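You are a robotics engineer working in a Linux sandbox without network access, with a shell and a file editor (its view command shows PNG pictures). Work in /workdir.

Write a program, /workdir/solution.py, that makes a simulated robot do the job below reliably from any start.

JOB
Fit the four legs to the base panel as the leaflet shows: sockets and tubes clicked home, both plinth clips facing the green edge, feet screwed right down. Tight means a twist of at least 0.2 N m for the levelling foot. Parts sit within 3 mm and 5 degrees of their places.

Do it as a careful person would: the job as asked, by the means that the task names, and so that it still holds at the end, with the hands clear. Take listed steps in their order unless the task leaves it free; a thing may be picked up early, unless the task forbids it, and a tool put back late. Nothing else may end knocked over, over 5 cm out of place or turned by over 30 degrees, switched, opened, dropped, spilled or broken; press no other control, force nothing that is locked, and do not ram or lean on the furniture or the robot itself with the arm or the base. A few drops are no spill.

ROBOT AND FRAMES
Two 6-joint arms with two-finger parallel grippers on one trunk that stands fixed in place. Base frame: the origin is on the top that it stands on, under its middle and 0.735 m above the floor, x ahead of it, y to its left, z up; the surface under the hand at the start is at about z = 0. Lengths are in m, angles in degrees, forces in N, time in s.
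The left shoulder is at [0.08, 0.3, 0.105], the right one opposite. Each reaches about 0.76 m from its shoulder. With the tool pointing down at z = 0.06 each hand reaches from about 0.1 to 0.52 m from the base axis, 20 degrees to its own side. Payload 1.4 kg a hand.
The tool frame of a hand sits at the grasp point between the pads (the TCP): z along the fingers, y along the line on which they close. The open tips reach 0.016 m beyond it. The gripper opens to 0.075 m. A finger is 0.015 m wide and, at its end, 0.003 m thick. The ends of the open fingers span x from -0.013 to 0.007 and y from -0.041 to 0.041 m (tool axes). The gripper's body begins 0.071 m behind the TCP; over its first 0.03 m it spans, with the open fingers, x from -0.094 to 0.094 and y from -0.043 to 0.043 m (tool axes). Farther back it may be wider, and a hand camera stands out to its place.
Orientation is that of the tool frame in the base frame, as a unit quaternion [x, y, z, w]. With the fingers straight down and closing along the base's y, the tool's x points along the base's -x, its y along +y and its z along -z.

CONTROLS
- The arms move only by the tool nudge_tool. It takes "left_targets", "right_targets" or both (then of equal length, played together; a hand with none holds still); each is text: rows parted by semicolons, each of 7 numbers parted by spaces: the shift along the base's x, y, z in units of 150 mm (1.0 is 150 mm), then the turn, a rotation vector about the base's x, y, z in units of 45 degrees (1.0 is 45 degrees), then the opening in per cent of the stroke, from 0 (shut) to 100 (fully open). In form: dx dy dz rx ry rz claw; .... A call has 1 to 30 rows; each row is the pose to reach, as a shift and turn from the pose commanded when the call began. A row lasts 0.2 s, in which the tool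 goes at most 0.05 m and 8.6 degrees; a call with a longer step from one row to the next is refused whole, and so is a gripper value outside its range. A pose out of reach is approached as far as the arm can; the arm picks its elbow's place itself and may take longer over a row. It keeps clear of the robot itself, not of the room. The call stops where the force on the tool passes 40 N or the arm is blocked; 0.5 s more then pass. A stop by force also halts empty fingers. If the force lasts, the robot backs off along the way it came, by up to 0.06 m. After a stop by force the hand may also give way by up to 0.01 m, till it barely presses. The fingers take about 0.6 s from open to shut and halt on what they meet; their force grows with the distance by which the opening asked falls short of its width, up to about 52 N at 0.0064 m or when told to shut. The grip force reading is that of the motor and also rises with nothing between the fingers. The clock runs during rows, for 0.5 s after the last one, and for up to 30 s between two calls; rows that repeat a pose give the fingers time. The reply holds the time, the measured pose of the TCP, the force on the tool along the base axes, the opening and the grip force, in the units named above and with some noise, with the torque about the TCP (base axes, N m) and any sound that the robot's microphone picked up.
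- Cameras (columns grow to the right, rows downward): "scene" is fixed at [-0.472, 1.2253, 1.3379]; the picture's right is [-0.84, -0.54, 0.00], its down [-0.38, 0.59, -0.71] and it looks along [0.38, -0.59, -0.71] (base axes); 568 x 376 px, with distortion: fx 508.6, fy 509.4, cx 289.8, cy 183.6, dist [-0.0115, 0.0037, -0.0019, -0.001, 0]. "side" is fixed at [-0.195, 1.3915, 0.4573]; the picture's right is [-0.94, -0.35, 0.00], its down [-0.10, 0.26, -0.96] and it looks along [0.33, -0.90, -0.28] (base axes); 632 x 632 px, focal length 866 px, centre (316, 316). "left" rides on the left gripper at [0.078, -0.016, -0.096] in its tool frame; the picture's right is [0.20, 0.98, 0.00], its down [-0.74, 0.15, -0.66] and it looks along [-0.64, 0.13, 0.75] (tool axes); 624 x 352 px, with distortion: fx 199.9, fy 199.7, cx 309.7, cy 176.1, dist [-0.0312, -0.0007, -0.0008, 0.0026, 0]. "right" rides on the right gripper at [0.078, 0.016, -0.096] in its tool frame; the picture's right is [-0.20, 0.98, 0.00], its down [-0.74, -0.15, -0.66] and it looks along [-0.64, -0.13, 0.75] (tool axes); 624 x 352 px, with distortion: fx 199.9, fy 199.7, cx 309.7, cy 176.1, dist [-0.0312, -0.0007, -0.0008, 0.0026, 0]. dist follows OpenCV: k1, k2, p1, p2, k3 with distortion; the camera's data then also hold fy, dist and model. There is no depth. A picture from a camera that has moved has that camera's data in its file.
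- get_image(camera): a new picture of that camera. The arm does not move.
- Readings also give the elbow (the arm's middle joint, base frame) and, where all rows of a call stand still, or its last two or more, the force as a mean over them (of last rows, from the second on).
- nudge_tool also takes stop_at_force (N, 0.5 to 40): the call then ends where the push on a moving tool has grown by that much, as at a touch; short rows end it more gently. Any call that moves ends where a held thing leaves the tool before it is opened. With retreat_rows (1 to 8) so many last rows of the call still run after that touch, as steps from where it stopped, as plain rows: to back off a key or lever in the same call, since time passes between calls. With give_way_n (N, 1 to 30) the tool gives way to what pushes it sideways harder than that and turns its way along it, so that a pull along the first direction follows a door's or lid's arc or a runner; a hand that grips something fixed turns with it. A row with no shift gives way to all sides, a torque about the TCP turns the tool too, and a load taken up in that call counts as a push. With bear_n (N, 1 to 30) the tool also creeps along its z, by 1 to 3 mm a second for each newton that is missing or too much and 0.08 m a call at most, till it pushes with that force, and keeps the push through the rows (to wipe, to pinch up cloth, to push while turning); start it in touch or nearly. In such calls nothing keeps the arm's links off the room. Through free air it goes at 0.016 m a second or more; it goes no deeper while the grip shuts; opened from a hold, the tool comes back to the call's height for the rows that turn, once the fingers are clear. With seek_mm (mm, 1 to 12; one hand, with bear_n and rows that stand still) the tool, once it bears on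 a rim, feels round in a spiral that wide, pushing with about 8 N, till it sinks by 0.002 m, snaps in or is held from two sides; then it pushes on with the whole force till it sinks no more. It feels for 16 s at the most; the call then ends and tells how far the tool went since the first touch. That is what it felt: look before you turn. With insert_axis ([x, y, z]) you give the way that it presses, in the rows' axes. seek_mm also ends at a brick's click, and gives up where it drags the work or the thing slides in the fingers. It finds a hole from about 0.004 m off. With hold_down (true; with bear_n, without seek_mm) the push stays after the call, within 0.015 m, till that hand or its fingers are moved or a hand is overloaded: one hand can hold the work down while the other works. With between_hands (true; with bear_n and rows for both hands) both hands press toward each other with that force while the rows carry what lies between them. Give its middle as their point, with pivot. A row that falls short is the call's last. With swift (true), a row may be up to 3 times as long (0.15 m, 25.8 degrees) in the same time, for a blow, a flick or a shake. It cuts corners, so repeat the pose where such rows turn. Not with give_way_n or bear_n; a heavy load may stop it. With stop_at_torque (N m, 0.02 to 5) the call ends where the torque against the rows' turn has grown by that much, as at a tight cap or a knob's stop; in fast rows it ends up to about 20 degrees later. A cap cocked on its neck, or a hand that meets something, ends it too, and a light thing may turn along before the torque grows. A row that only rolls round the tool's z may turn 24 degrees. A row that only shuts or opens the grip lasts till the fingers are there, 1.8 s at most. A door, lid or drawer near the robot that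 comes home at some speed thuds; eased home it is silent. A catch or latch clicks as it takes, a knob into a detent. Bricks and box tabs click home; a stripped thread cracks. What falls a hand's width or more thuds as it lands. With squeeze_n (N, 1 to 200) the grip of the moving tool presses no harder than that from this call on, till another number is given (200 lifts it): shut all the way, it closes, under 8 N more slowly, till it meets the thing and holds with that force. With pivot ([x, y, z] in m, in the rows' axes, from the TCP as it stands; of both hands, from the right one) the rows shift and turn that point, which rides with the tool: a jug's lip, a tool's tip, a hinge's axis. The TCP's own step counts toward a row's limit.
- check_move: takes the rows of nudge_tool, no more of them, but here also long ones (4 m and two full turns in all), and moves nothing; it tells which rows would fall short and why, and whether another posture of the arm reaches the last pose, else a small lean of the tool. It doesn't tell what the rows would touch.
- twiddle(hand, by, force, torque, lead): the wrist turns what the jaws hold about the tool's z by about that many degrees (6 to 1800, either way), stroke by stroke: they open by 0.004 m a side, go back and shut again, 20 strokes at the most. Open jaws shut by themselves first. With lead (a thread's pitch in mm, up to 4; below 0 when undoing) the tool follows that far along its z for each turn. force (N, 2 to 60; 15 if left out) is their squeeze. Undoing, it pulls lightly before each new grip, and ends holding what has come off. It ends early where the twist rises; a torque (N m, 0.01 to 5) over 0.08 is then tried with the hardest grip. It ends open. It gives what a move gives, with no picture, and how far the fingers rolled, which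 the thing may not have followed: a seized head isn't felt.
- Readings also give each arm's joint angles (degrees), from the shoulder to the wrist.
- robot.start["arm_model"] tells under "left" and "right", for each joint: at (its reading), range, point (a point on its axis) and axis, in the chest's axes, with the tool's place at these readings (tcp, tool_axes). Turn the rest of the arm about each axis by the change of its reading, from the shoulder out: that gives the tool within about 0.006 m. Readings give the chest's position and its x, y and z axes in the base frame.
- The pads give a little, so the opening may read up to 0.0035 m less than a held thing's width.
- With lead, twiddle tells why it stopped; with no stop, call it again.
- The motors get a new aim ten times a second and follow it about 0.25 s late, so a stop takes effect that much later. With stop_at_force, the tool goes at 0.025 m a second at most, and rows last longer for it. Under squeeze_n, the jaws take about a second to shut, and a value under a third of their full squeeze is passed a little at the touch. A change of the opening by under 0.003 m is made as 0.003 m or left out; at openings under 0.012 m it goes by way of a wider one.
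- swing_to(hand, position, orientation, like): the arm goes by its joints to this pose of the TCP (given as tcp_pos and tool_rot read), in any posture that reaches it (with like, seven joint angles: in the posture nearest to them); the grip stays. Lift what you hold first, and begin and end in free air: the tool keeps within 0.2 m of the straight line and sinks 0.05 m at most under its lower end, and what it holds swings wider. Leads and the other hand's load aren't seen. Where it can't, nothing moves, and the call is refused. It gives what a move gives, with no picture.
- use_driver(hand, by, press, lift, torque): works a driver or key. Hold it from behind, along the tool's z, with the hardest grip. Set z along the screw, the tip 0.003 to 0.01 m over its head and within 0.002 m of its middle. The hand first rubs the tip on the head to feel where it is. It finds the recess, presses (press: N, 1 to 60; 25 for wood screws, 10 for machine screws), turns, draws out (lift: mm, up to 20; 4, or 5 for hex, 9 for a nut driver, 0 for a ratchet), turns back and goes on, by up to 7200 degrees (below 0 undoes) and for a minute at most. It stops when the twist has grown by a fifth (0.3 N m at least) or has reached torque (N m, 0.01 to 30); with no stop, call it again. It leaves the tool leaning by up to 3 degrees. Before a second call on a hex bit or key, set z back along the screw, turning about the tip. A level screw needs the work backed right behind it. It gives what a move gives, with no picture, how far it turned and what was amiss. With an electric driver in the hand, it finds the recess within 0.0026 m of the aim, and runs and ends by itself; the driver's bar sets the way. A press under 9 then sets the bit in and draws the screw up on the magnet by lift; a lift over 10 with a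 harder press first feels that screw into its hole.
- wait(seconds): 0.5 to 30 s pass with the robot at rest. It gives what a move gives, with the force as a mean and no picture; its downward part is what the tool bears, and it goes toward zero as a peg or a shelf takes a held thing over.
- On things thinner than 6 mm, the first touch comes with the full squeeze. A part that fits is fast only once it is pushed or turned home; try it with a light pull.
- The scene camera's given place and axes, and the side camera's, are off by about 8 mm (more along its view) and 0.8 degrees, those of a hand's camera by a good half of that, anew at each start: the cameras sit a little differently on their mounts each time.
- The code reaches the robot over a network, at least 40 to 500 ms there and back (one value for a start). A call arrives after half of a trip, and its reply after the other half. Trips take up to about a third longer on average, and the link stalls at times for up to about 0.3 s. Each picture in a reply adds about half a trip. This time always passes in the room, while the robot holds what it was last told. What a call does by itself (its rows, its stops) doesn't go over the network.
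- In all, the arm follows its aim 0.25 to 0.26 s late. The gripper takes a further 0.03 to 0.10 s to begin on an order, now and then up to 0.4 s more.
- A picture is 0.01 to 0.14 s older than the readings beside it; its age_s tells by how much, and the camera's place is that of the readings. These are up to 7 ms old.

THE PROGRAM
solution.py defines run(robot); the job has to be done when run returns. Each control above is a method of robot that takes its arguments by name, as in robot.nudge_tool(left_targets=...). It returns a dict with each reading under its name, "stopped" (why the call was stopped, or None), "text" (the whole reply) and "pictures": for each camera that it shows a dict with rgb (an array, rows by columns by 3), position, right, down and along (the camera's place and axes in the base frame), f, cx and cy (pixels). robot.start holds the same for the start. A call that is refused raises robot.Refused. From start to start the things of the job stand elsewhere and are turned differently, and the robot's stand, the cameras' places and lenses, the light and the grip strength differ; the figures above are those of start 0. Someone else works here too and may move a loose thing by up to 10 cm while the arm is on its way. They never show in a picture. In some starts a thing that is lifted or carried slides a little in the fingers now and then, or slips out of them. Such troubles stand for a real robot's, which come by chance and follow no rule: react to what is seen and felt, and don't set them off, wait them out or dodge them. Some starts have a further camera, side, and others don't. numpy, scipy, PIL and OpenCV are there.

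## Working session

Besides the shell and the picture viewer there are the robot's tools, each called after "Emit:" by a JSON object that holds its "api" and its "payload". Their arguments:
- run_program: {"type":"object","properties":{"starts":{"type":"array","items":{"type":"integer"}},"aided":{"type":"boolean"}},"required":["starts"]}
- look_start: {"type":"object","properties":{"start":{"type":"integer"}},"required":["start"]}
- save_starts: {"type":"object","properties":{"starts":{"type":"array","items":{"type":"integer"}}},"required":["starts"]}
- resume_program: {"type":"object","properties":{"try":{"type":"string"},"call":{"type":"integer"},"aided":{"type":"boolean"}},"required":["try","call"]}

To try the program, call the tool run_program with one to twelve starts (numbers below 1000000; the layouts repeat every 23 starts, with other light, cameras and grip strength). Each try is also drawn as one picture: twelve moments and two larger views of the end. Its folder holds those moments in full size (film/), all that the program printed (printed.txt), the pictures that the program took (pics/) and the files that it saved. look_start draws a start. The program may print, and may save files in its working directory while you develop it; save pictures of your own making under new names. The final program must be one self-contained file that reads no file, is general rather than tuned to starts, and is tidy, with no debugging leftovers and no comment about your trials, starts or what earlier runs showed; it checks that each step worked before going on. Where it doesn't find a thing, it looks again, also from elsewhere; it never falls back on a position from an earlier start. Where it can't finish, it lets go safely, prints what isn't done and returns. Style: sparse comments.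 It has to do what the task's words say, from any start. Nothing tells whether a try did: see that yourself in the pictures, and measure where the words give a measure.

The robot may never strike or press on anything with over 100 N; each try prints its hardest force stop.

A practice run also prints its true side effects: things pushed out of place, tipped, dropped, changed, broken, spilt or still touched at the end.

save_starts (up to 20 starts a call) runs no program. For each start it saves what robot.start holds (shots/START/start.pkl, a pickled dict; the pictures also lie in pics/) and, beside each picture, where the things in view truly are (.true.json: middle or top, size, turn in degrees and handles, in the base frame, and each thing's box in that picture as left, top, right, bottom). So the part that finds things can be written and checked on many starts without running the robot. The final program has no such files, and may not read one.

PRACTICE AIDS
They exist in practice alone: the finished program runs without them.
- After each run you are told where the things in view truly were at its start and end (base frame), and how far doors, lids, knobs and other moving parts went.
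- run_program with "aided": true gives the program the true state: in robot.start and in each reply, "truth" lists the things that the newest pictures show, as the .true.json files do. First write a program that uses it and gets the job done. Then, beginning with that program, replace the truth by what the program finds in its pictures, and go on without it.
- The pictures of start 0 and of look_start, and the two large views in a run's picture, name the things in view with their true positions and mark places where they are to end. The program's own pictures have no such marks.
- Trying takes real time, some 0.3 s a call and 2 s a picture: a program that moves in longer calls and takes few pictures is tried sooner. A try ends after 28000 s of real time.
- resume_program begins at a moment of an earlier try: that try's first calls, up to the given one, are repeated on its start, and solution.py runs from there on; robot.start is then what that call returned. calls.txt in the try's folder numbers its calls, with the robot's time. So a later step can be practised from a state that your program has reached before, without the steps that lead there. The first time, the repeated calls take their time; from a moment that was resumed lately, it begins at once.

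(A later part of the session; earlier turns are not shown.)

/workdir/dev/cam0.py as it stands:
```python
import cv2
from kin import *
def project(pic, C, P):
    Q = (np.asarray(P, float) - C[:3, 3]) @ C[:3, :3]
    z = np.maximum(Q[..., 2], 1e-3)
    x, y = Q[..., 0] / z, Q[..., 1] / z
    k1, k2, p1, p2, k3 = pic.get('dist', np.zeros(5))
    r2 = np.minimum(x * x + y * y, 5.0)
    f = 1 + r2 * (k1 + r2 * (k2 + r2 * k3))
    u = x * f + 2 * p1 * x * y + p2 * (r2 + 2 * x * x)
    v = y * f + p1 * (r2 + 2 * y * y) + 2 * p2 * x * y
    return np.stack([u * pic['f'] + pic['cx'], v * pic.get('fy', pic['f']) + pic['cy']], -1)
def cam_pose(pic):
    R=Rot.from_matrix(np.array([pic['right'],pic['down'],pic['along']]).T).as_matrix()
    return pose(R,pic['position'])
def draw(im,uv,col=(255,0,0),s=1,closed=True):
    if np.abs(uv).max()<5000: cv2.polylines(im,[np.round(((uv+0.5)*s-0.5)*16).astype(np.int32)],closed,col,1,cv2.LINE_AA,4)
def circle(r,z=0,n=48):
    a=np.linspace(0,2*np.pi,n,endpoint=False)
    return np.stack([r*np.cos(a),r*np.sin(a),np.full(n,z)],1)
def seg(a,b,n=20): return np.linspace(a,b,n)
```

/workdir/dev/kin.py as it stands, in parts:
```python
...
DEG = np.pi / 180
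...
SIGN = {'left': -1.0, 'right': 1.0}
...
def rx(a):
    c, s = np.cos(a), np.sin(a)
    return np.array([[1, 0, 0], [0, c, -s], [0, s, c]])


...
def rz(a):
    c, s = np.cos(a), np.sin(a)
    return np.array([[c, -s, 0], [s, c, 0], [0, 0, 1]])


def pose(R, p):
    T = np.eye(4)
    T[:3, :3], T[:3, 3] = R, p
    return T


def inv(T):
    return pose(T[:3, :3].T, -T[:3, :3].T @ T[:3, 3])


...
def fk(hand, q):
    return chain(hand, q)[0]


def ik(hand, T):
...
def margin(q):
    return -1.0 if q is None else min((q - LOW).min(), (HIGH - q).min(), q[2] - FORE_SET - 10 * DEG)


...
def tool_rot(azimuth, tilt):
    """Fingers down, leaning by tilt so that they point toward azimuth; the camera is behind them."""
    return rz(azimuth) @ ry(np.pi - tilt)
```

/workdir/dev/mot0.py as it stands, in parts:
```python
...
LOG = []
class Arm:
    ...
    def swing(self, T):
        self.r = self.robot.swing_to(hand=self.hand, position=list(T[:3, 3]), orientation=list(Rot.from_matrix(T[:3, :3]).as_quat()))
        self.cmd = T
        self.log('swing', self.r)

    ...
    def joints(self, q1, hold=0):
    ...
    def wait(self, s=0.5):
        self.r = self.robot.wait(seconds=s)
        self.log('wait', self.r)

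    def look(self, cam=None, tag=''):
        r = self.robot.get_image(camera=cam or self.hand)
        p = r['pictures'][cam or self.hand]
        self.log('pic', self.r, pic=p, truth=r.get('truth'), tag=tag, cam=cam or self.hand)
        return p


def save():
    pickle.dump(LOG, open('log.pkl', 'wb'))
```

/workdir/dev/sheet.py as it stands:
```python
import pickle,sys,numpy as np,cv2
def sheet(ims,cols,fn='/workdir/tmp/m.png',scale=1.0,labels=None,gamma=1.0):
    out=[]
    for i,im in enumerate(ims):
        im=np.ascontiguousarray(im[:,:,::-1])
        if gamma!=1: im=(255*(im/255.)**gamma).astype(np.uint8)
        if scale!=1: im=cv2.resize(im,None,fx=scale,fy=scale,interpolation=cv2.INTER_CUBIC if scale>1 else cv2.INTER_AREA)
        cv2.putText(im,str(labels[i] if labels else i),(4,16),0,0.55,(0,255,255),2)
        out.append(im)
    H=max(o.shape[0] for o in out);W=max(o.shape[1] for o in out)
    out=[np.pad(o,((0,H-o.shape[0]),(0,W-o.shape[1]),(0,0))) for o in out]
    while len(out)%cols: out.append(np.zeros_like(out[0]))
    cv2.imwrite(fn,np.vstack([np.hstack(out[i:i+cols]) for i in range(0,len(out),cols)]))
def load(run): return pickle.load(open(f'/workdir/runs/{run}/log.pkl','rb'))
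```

View /workdir/tmp/m.png

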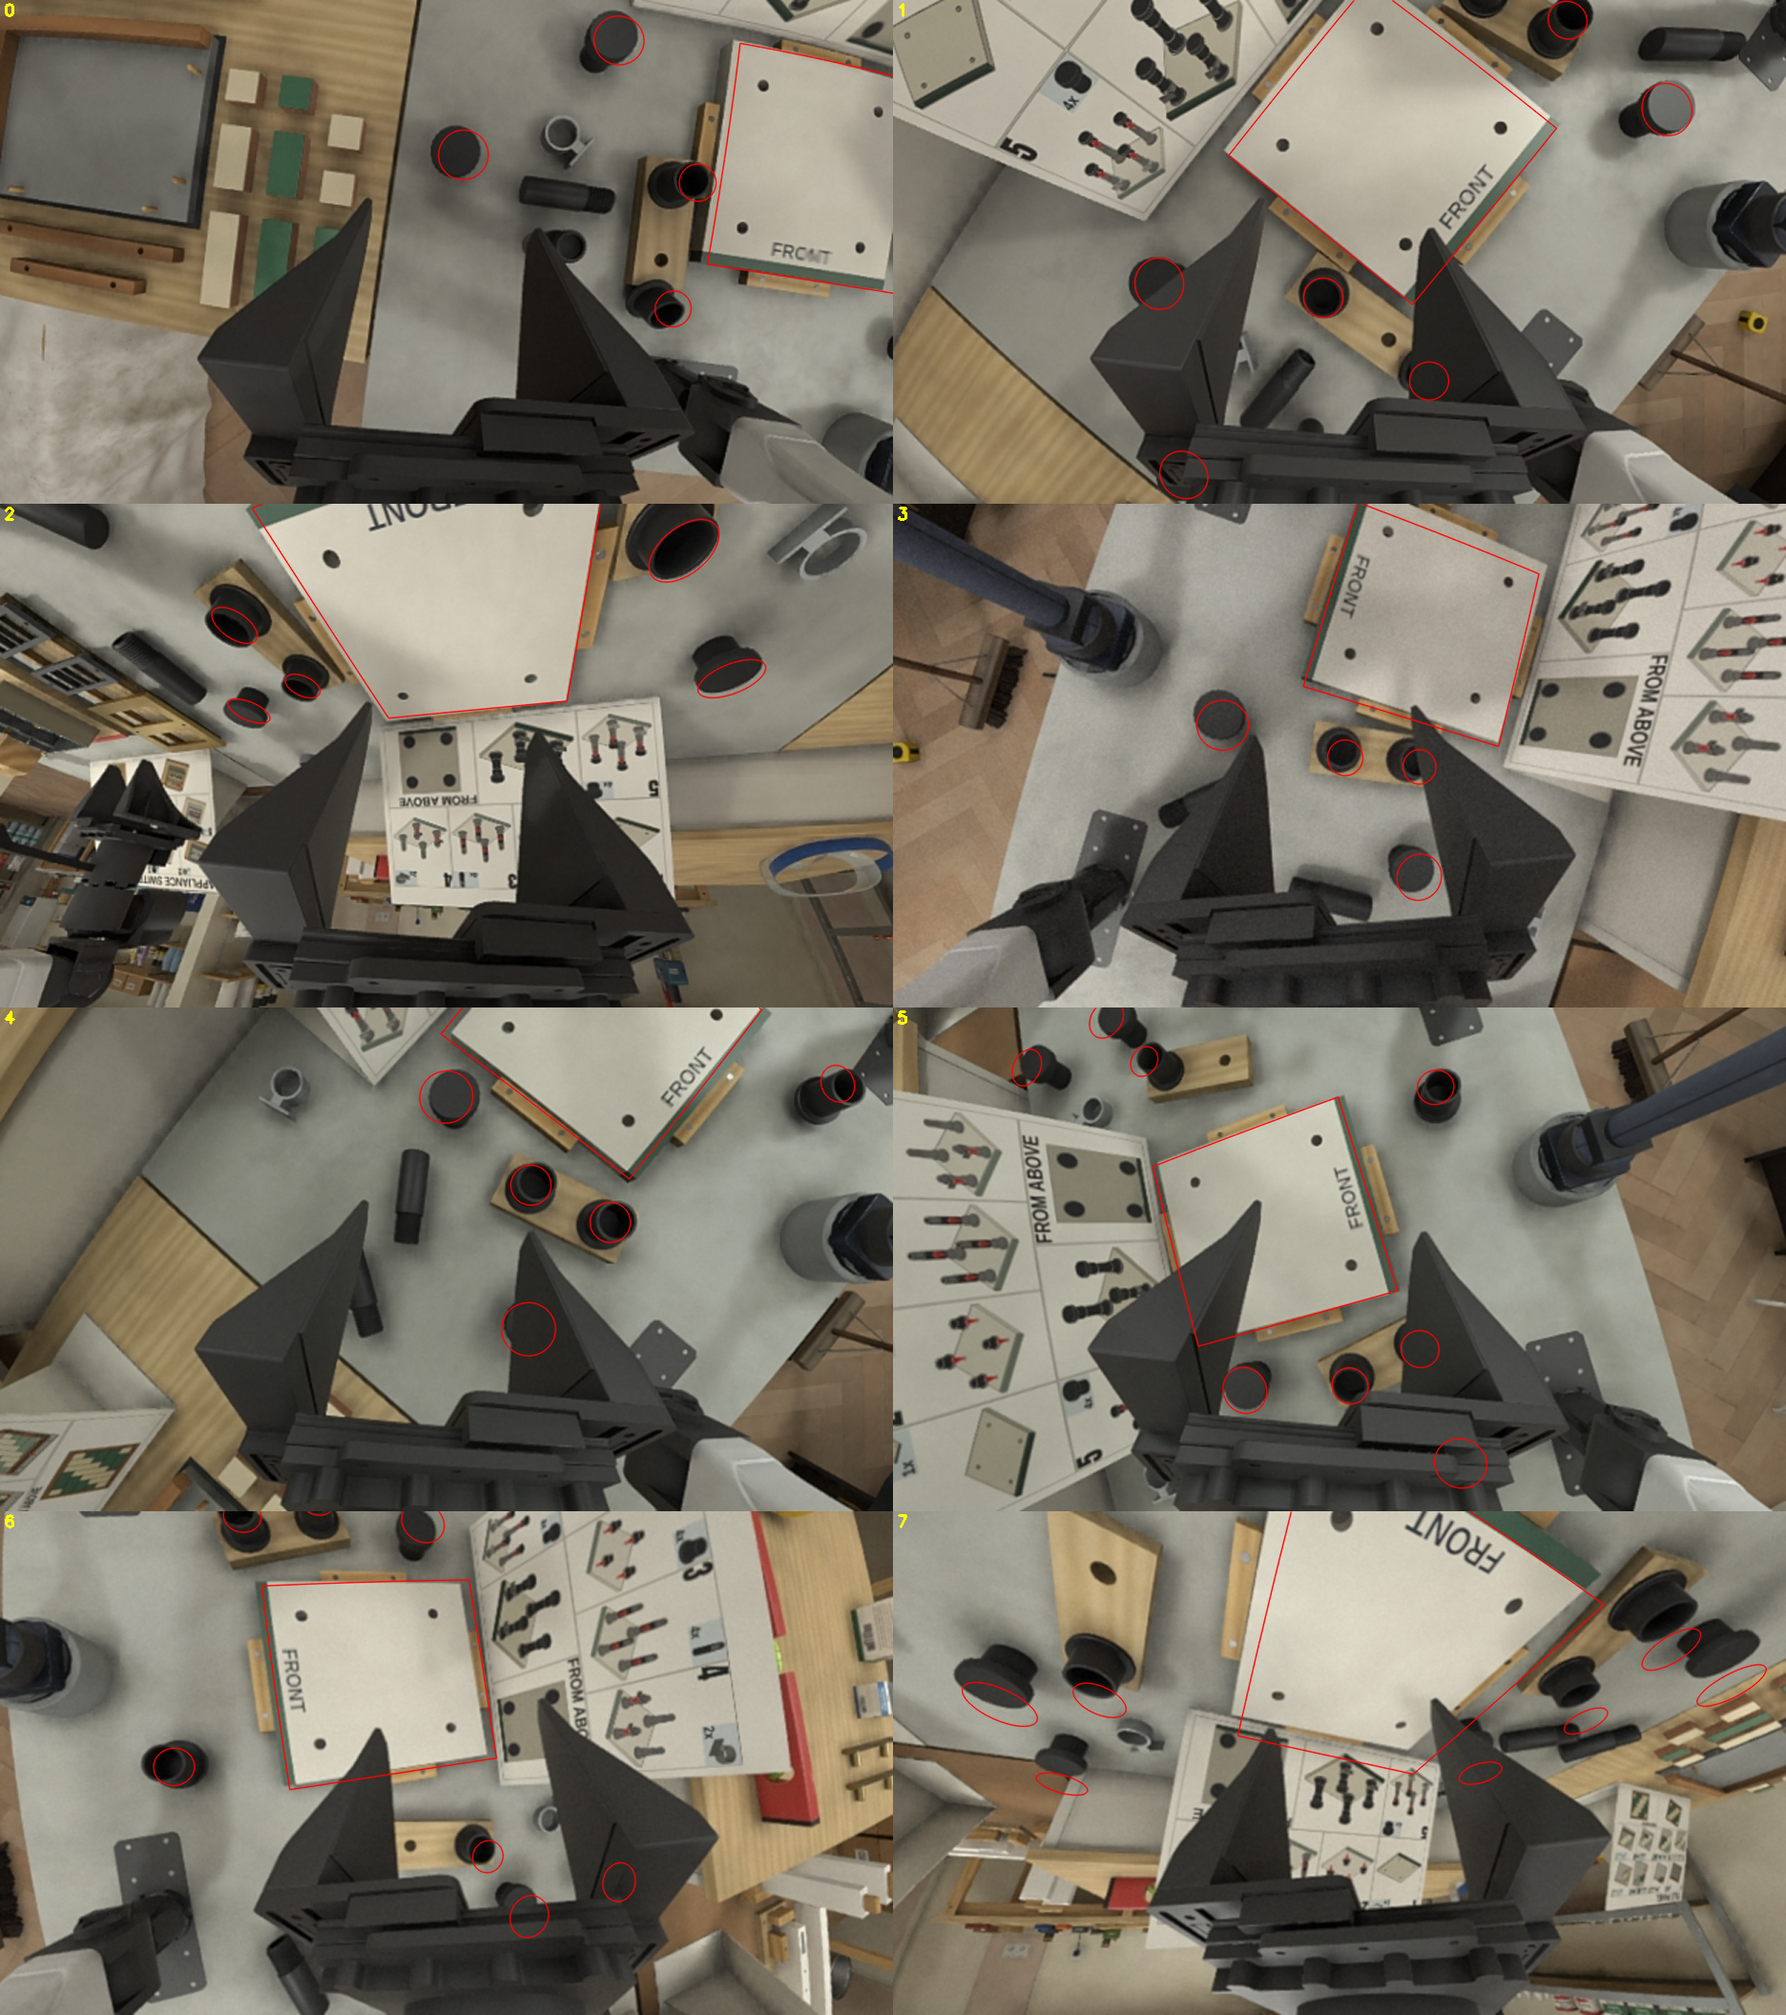

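```bash
cd /workdir/dev; cat > exp2.py <<'E'


def run(robot):
    arms={h:Arm(robot,h) for h in ('left','right')}
    LOG.append(dict(kind='start',r=robot.start))
    for h,a in arms.items():
        T=a.T.copy();T[2,3]=0.14
        a.swing(T)
    ys=[t['centre'][1] for t in robot.start['truth'] if t['name']=='leg socket']
    P=np.array([0.365,0.065,0.018])
    rng=np.random.default_rng(1)
    for h,a in arms.items():
        m=np.array([1,1,1,1,1,1]) if h=='left' else np.array([-1,1,1,1,-1,-1])
        M=inv(a.T)@pose(np.array([robot.start['pictures'][h][k] for k in ('right','down','along')]).T,robot.start['pictures'][h]['position'])
        M=pose(rz(0),[0,0,0]);M[:3,2]=[-.64,-.13*SIGN[h],.75];M[:3,3]=[.078,.016*SIGN[h],-.096]
        a.joints(np.array([10,-10,90,80,0,0])*m*DEG)
        n=0
        while n<40:
            az=rng.uniform(-100,100)+45*SIGN[h];tilt=rng.uniform(-10,45)
            R=tool_rot(az*DEG,tilt*DEG)
            if n%4==3: R=R@rx(rng.uniform(-30,30)*DEG)
            p=np.array([rng.uniform(0.2,0.44),rng.uniform(-0.12,0.25),rng.uniform(0.1,0.25)])
            T=pose(R,p);q=ik(h,T)
            if margin(q)<4*DEG: continue
            C=T@M
            d=P-C[:3,3];d/=np.linalg.norm(d)
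            w=R@np.array([-.35,0,.93])
            if d@w<np.cos(25*DEG) or C[2,3]<0.13: continue
            q0=ik(h,a.cmd);ok=True
            for s in np.linspace(0,1,20):
                F=fk(h,q0+(q-q0)*s)
                pts=np.array([[0,0,0.016,1],[.094,0,-.1,1],[-.094,.05,-.08,1],[-.094,-.05,-.08,1],[-.12,0,-.22,1]])@F.T
                if pts[:,2].min()<0.085 or pts[:,0].max()>0.52 or np.hypot(pts[:,0],pts[:,1]).min()<0.13: ok=False
            if not ok: continue
            n+=1
            if not a.joints(q):
                a.swing(T)
            a.wait(0.7)
            a.look()
        a.joints(np.array([10,-10,90,80,0,0])*m*DEG)
        a.joints(np.array([40,-15,100,80,0,0])*m*DEG)
    save()
E
cat kin.py mot0.py exp2.py > ../solution.py
```

```text
(no output)
```

Emit:
{"api": "run_program", "payload": {"starts": [3,13,17], "aided": true}}

```text
start 3: the program ran to its end; ended at 364 s after 248 calls; force stops 0; side effects: none; picture: runs/006_start3/film.png
truly, at the start (base frame, m): plinth clip middle [0.389, 0.453, 0.009], turned -23.0 degrees; plinth clip middle [0.529, -0.314, 0.009], turned 160.0 degrees; leg socket middle [0.141, 0.195, 0.022], turned 0.0 degrees; leg tube middle [0.218, 0.447, 0.017], turned -133.0 degrees; levelling foot middle [0.556, 0.361, 0.021], turned -87.0 degrees; leg socket middle [0.128, -0.126, 0.022], turned -27.0 degrees; leg tube middle [0.23, -0.34, 0.017], turned -93.0 degrees; levelling foot middle [0.459, -0.194, 0.021], turned 78.0 degrees; leg socket middle [0.412, 0.276, 0.028], turned -94.0 degrees; leg tube middle [0.352, 0.367, 0.017], turned 3.0 degrees; levelling foot middle [0.665, 0.381, 0.021], turned 33.0 degrees; leg socket middle [0.334, -0.21, 0.022], turned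 -101.0 degrees; leg tube middle [0.418, -0.301, 0.017], turned -92.0 degrees; levelling foot middle [0.542, -0.217, 0.021], turned 96.0 degrees; square cream tile middle [0.249, 0.654, 0.009], turned 0.0 degrees; long green tile middle [0.14, 0.654, 0.009], turned 0.0 degrees
truly, at the end (base frame, m): plinth clip middle [0.389, 0.453, 0.009], turned -23.0 degrees; plinth clip middle [0.529, -0.314, 0.009], turned 160.0 degrees; leg socket middle [0.141, 0.195, 0.022], turned 0.0 degrees; leg tube middle [0.218, 0.447, 0.017], turned -133.0 degrees; levelling foot middle [0.556, 0.361, 0.021], turned -87.0 degrees; leg socket middle [0.128, -0.126, 0.022], turned -27.0 degrees; leg tube middle [0.23, -0.34, 0.017], turned -93.0 degrees; levelling foot middle [0.459, -0.194, 0.021], turned 78.0 degrees; leg socket middle [0.412, 0.276, 0.028], turned -94.0 degrees; leg tube middle [0.352, 0.367, 0.017], turned 3.0 degrees; levelling foot middle [0.665, 0.381, 0.021], turned 33.0 degrees; leg socket middle [0.334, -0.21, 0.022], turned -101.0 degrees; leg tube middle [0.418, -0.301, 0.017], turned -92.0 degrees; levelling foot middle [0.542, -0.217, 0.021], turned 96.0 degrees; grid yoke middle [0.235, -0.475, 0.022], turned -90.0 degrees; grid yoke middle [0.313, -0.475, 0.022], turned -90.0 degrees

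start 13: the program ran to its end; ended at 304 s after 248 calls; force stops 0; side effects: none; picture: runs/006_start13/film.png
truly, at the start (base frame, m): plinth clip middle [0.558, 0.436, 0.009], turned -87.0 degrees; plinth clip middle [0.531, -0.238, 0.009], turned 20.0 degrees; leg socket middle [0.151, 0.234, 0.022], turned -111.0 degrees; leg tube middle [0.274, 0.364, 0.017], turned 15.0 degrees; levelling foot middle [0.152, 0.369, 0.021], turned -1.0 degrees; leg socket middle [0.134, -0.14, 0.022], turned -44.0 degrees; leg tube middle [0.219, -0.334, 0.017], turned 17.0 degrees; levelling foot middle [0.363, -0.348, 0.021], turned -87.0 degrees; leg socket middle [0.462, 0.323, 0.022], turned -69.0 degrees; leg tube middle [0.345, 0.481, 0.017], turned 99.0 degrees; levelling foot middle [0.464, 0.481, 0.021], turned -65.0 degrees; leg socket middle [0.351, -0.134, 0.028], turned -95.0 degrees; leg tube middle [0.291, -0.251, 0.017], turned -179.0 degrees; levelling foot middle [0.47, -0.146, 0.021], turned 109.0 degrees; square cream tile middle [0.249, 0.654, 0.009], turned 0.0 degrees; square cream tile middle [0.318, 0.654, 0.009], turned 0.0 degrees
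truly, at the end (base frame, m): plinth clip middle [0.558, 0.436, 0.009], turned -87.0 degrees; plinth clip middle [0.531, -0.238, 0.009], turned 20.0 degrees; leg socket middle [0.151, 0.234, 0.022], turned -111.0 degrees; leg tube middle [0.274, 0.364, 0.017], turned 15.0 degrees; levelling foot middle [0.152, 0.369, 0.021], turned -1.0 degrees; leg socket middle [0.134, -0.14, 0.022], turned -44.0 degrees; leg tube middle [0.219, -0.334, 0.017], turned 17.0 degrees; levelling foot middle [0.363, -0.348, 0.021], turned -87.0 degrees; leg socket middle [0.462, 0.323, 0.022], turned -69.0 degrees; leg tube middle [0.345, 0.481, 0.017], turned 99.0 degrees; levelling foot middle [0.464, 0.481, 0.021], turned -65.0 degrees; leg socket middle [0.351, -0.134, 0.028], turned -95.0 degrees; leg tube middle [0.291, -0.251, 0.017], turned -179.0 degrees; levelling foot middle [0.47, -0.146, 0.021], turned 109.0 degrees; grid yoke middle [0.235, -0.475, 0.022], turned -90.0 degrees; grid yoke middle [0.313, -0.475, 0.022], turned -90.0 degrees

start 17: the program ran to its end; ended at 290 s after 248 calls; force stops 0; side effects: none; picture: runs/006_start17/film.png
truly, at the start (base frame, m): plinth clip middle [0.504, 0.438, 0.009], turned -9.0 degrees; plinth clip middle [0.578, -0.219, 0.009], turned 165.0 degrees; leg socket middle [0.172, 0.296, 0.022], turned 119.0 degrees; leg tube middle [0.147, 0.445, 0.017], turned -161.0 degrees; levelling foot middle [0.472, 0.296, 0.021], turned 130.0 degrees; leg socket middle [0.115, -0.151, 0.022], turned -69.0 degrees; leg tube middle [0.181, -0.238, 0.017], turned -9.0 degrees; levelling foot middle [0.165, -0.027, 0.021], turned 113.0 degrees; leg socket middle [0.356, 0.287, 0.028], turned -90.0 degrees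; leg tube middle [0.357, 0.448, 0.017], turned -131.0 degrees; levelling foot middle [0.631, 0.39, 0.021], turned 55.0 degrees; leg socket middle [0.353, -0.138, 0.028], turned -92.0 degrees; leg tube middle [0.378, -0.288, 0.017], turned -152.0 degrees; levelling foot middle [0.562, -0.324, 0.021], turned -38.0 degrees; socket block middle [0.31, 0.287, 0.009], turned -90.0 degrees; face plate middle [0.44, -0.475, 0.022], turned -90.0 degrees
truly, at the end (base frame, m): plinth clip middle [0.504, 0.438, 0.009], turned -9.0 degrees; plinth clip middle [0.578, -0.219, 0.009], turned 165.0 degrees; leg socket middle [0.172, 0.296, 0.022], turned 119.0 degrees; leg tube middle [0.147, 0.445, 0.017], turned -161.0 degrees; levelling foot middle [0.472, 0.296, 0.021], turned 130.0 degrees; leg socket middle [0.115, -0.151, 0.022], turned -69.0 degrees; leg tube middle [0.181, -0.238, 0.017], turned -9.0 degrees; levelling foot middle [0.165, -0.027, 0.021], turned 113.0 degrees; leg socket middle [0.356, 0.287, 0.028], turned -90.0 degrees; leg tube middle [0.357, 0.448, 0.017], turned -131.0 degrees; levelling foot middle [0.631, 0.39, 0.021], turned 55.0 degrees; leg socket middle [0.353, -0.138, 0.028], turned -92.0 degrees; leg tube middle [0.378, -0.288, 0.017], turned -152.0 degrees; levelling foot middle [0.562, -0.324, 0.021], turned -38.0 degrees; grid yoke middle [0.235, -0.475, 0.022], turned -90.0 degrees; grid yoke middle [0.313, -0.475, 0.022], turned -90.0 degrees
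```

```bash
cd /workdir/dev; python3 - <<'E'
from sheet import *
from cam0 import *
c=[]
for run in ('006_start3','006_start13','006_start17','005_start0','005_start14'):
  for l in load(run):
    if l['kind']!='pic': continue
    p=l['pic'];C=cam_pose(p)
    for t in l['truth']:
        if 'box' not in t: continue
        b=t['box']
        if min(b[0],b[1])<3 or b[2]>620 or b[3]>348: continue
        if b[3]>150 and b[2]>150 and b[0]<480: continue
        d=C[:3,3]-t['centre'];n=np.linalg.norm(d)
        c.append((t['name'],t['centre'][2],t['tilt'],n,d[2]/n,p['rgb'],b))
ims=[]
for key in (lambda x:x[0]=='leg socket' and x[1]<0.025 and x[2]==0,lambda x:x[0]=='leg socket' and x[2]>0,lambda x:x[0]=='leg tube',lambda x:x[0]=='levelling foot',lambda x:x[0]=='plinth clip'):
    cc=[x for x in c if key(x)]
    for x in sorted(cc,key=lambda x:x[3])[:3]+sorted(cc,key=lambda x:x[3]+0.5*x[4])[:2]:
        b=x[6];m=np.array([(b[0]+b[2])/2,(b[1]+b[3])/2]);s=max(b[2]-b[0],b[3]-b[1])*0.65
        M=np.array([[-160/s,0,160+m[0]*160/s],[0,-160/s,160+m[1]*160/s]])
        ims.append(cv2.warpAffine(x[5],M,(320,320),flags=cv2.INTER_CUBIC))
sheet(ims,5,gamma=0.6)
E
```

```text
Traceback (most recent call last):
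  File "<stdin>", line 22, in <module>
  File "/workdir/dev/sheet.py", line 10, in sheet
    H=max(o.shape[0] for o in out);W=max(o.shape[1] for o in out)
ValueError: max() iterable argument is empty
```

View /workdir/tmp/m.png

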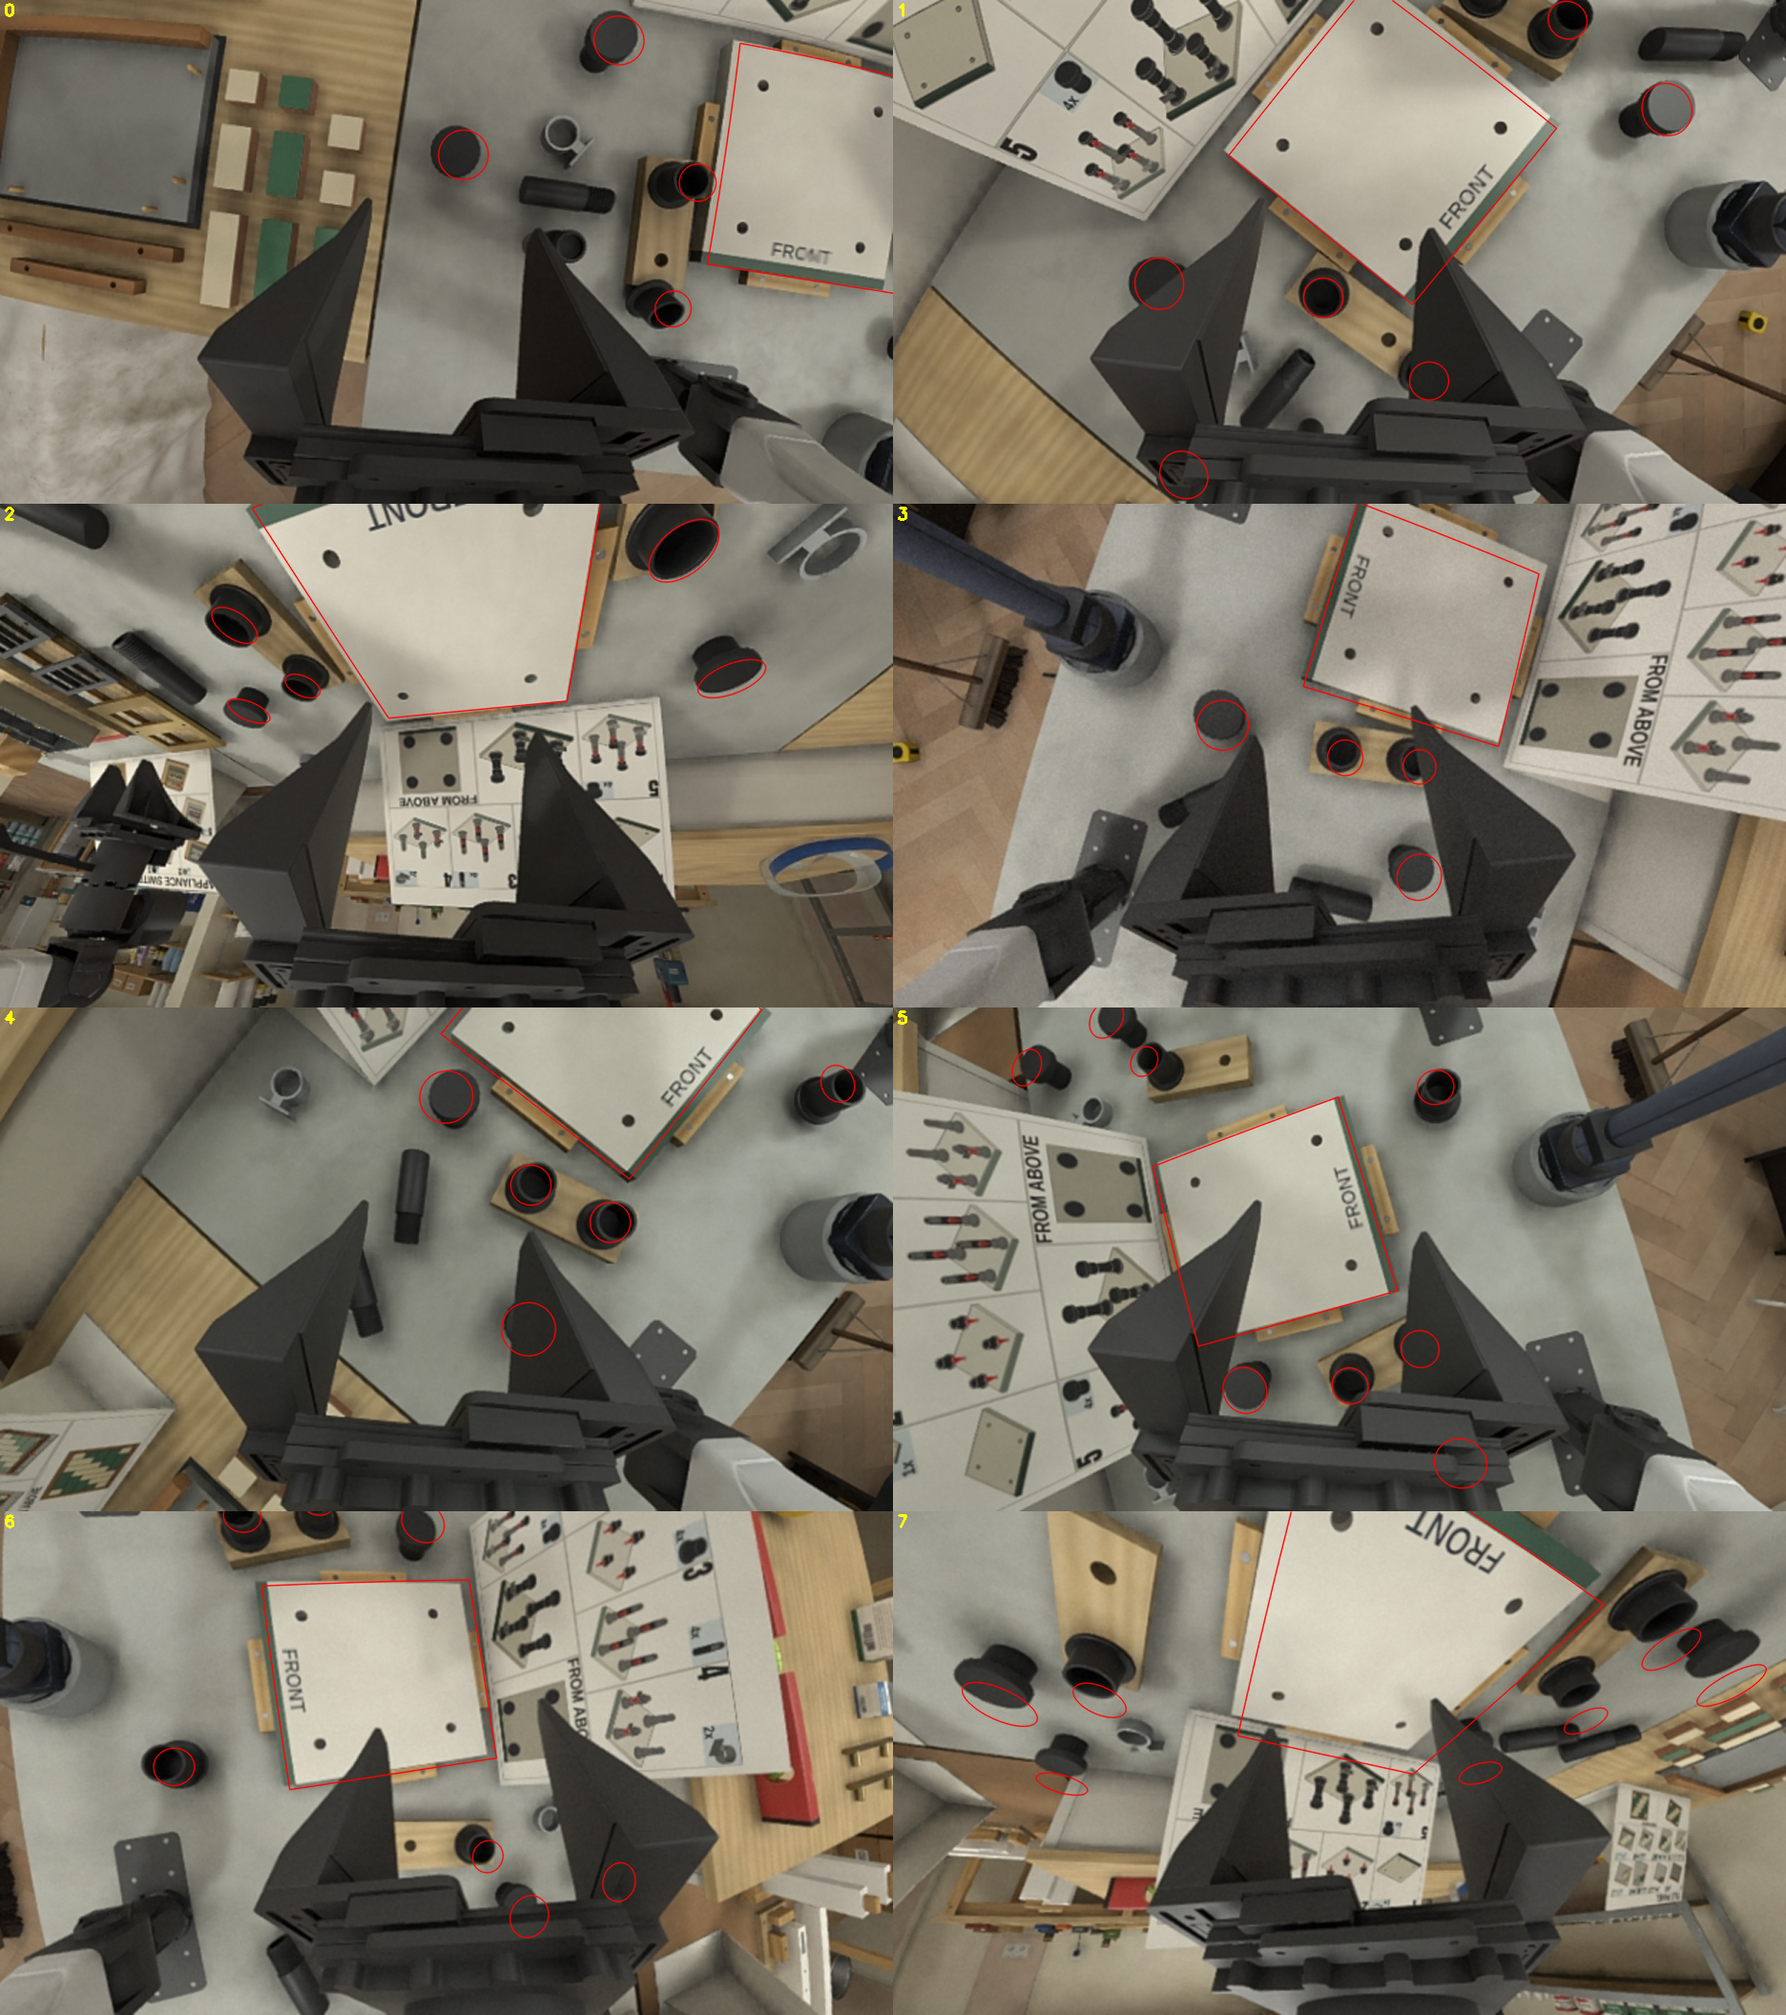

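```bash
cd /workdir/dev; rm ../tmp/m.png; python3 - <<'E'
from sheet import *
from cam0 import *
c=[]
for run in ('006_start3','006_start13','006_start17','005_start0','005_start14'):
  for l in load(run):
    if l['kind']!='pic': continue
    p=l['pic'];C=cam_pose(p)
    for t in l['truth']:
        d=C[:3,3]-t['centre'];n=np.linalg.norm(d)
        z=-d@C[:3,2]
        if z<0.05: continue
        u=project(p,C,np.array(t['centre']));s=max(t['size'])*0.6*200/z
        if u[0]<s or u[1]<s*.8 or u[0]>624-s or u[1]>352-s: continue
        if u[1]+s*.6>150 and 150<u[0]<480: continue
        c.append((t['name'],t['centre'][2],t['tilt'],n,d[2]/n,p['rgb'],u,s*1.3))
ims=[]
for key in (lambda x:x[0]=='leg socket' and x[1]<0.025 and x[2]==0,lambda x:x[0]=='leg socket' and x[2]>0,lambda x:x[0]=='leg tube',lambda x:x[0]=='levelling foot',lambda x:x[0]=='plinth clip'):
    cc=[x for x in c if key(x)]
    for x in sorted(cc,key=lambda x:x[3])[:3]+sorted(cc,key=lambda x:x[3]+0.5*x[4])[:2]:
        m=x[6];s=x[7]
        M=np.array([[-140/s,0,140+m[0]*140/s],[0,-140/s,140+m[1]*140/s]])
        ims.append(cv2.warpAffine(x[5],M,(280,280),flags=cv2.INTER_CUBIC))
sheet(ims,5,gamma=0.6)
E
```

```text
(no output)
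```

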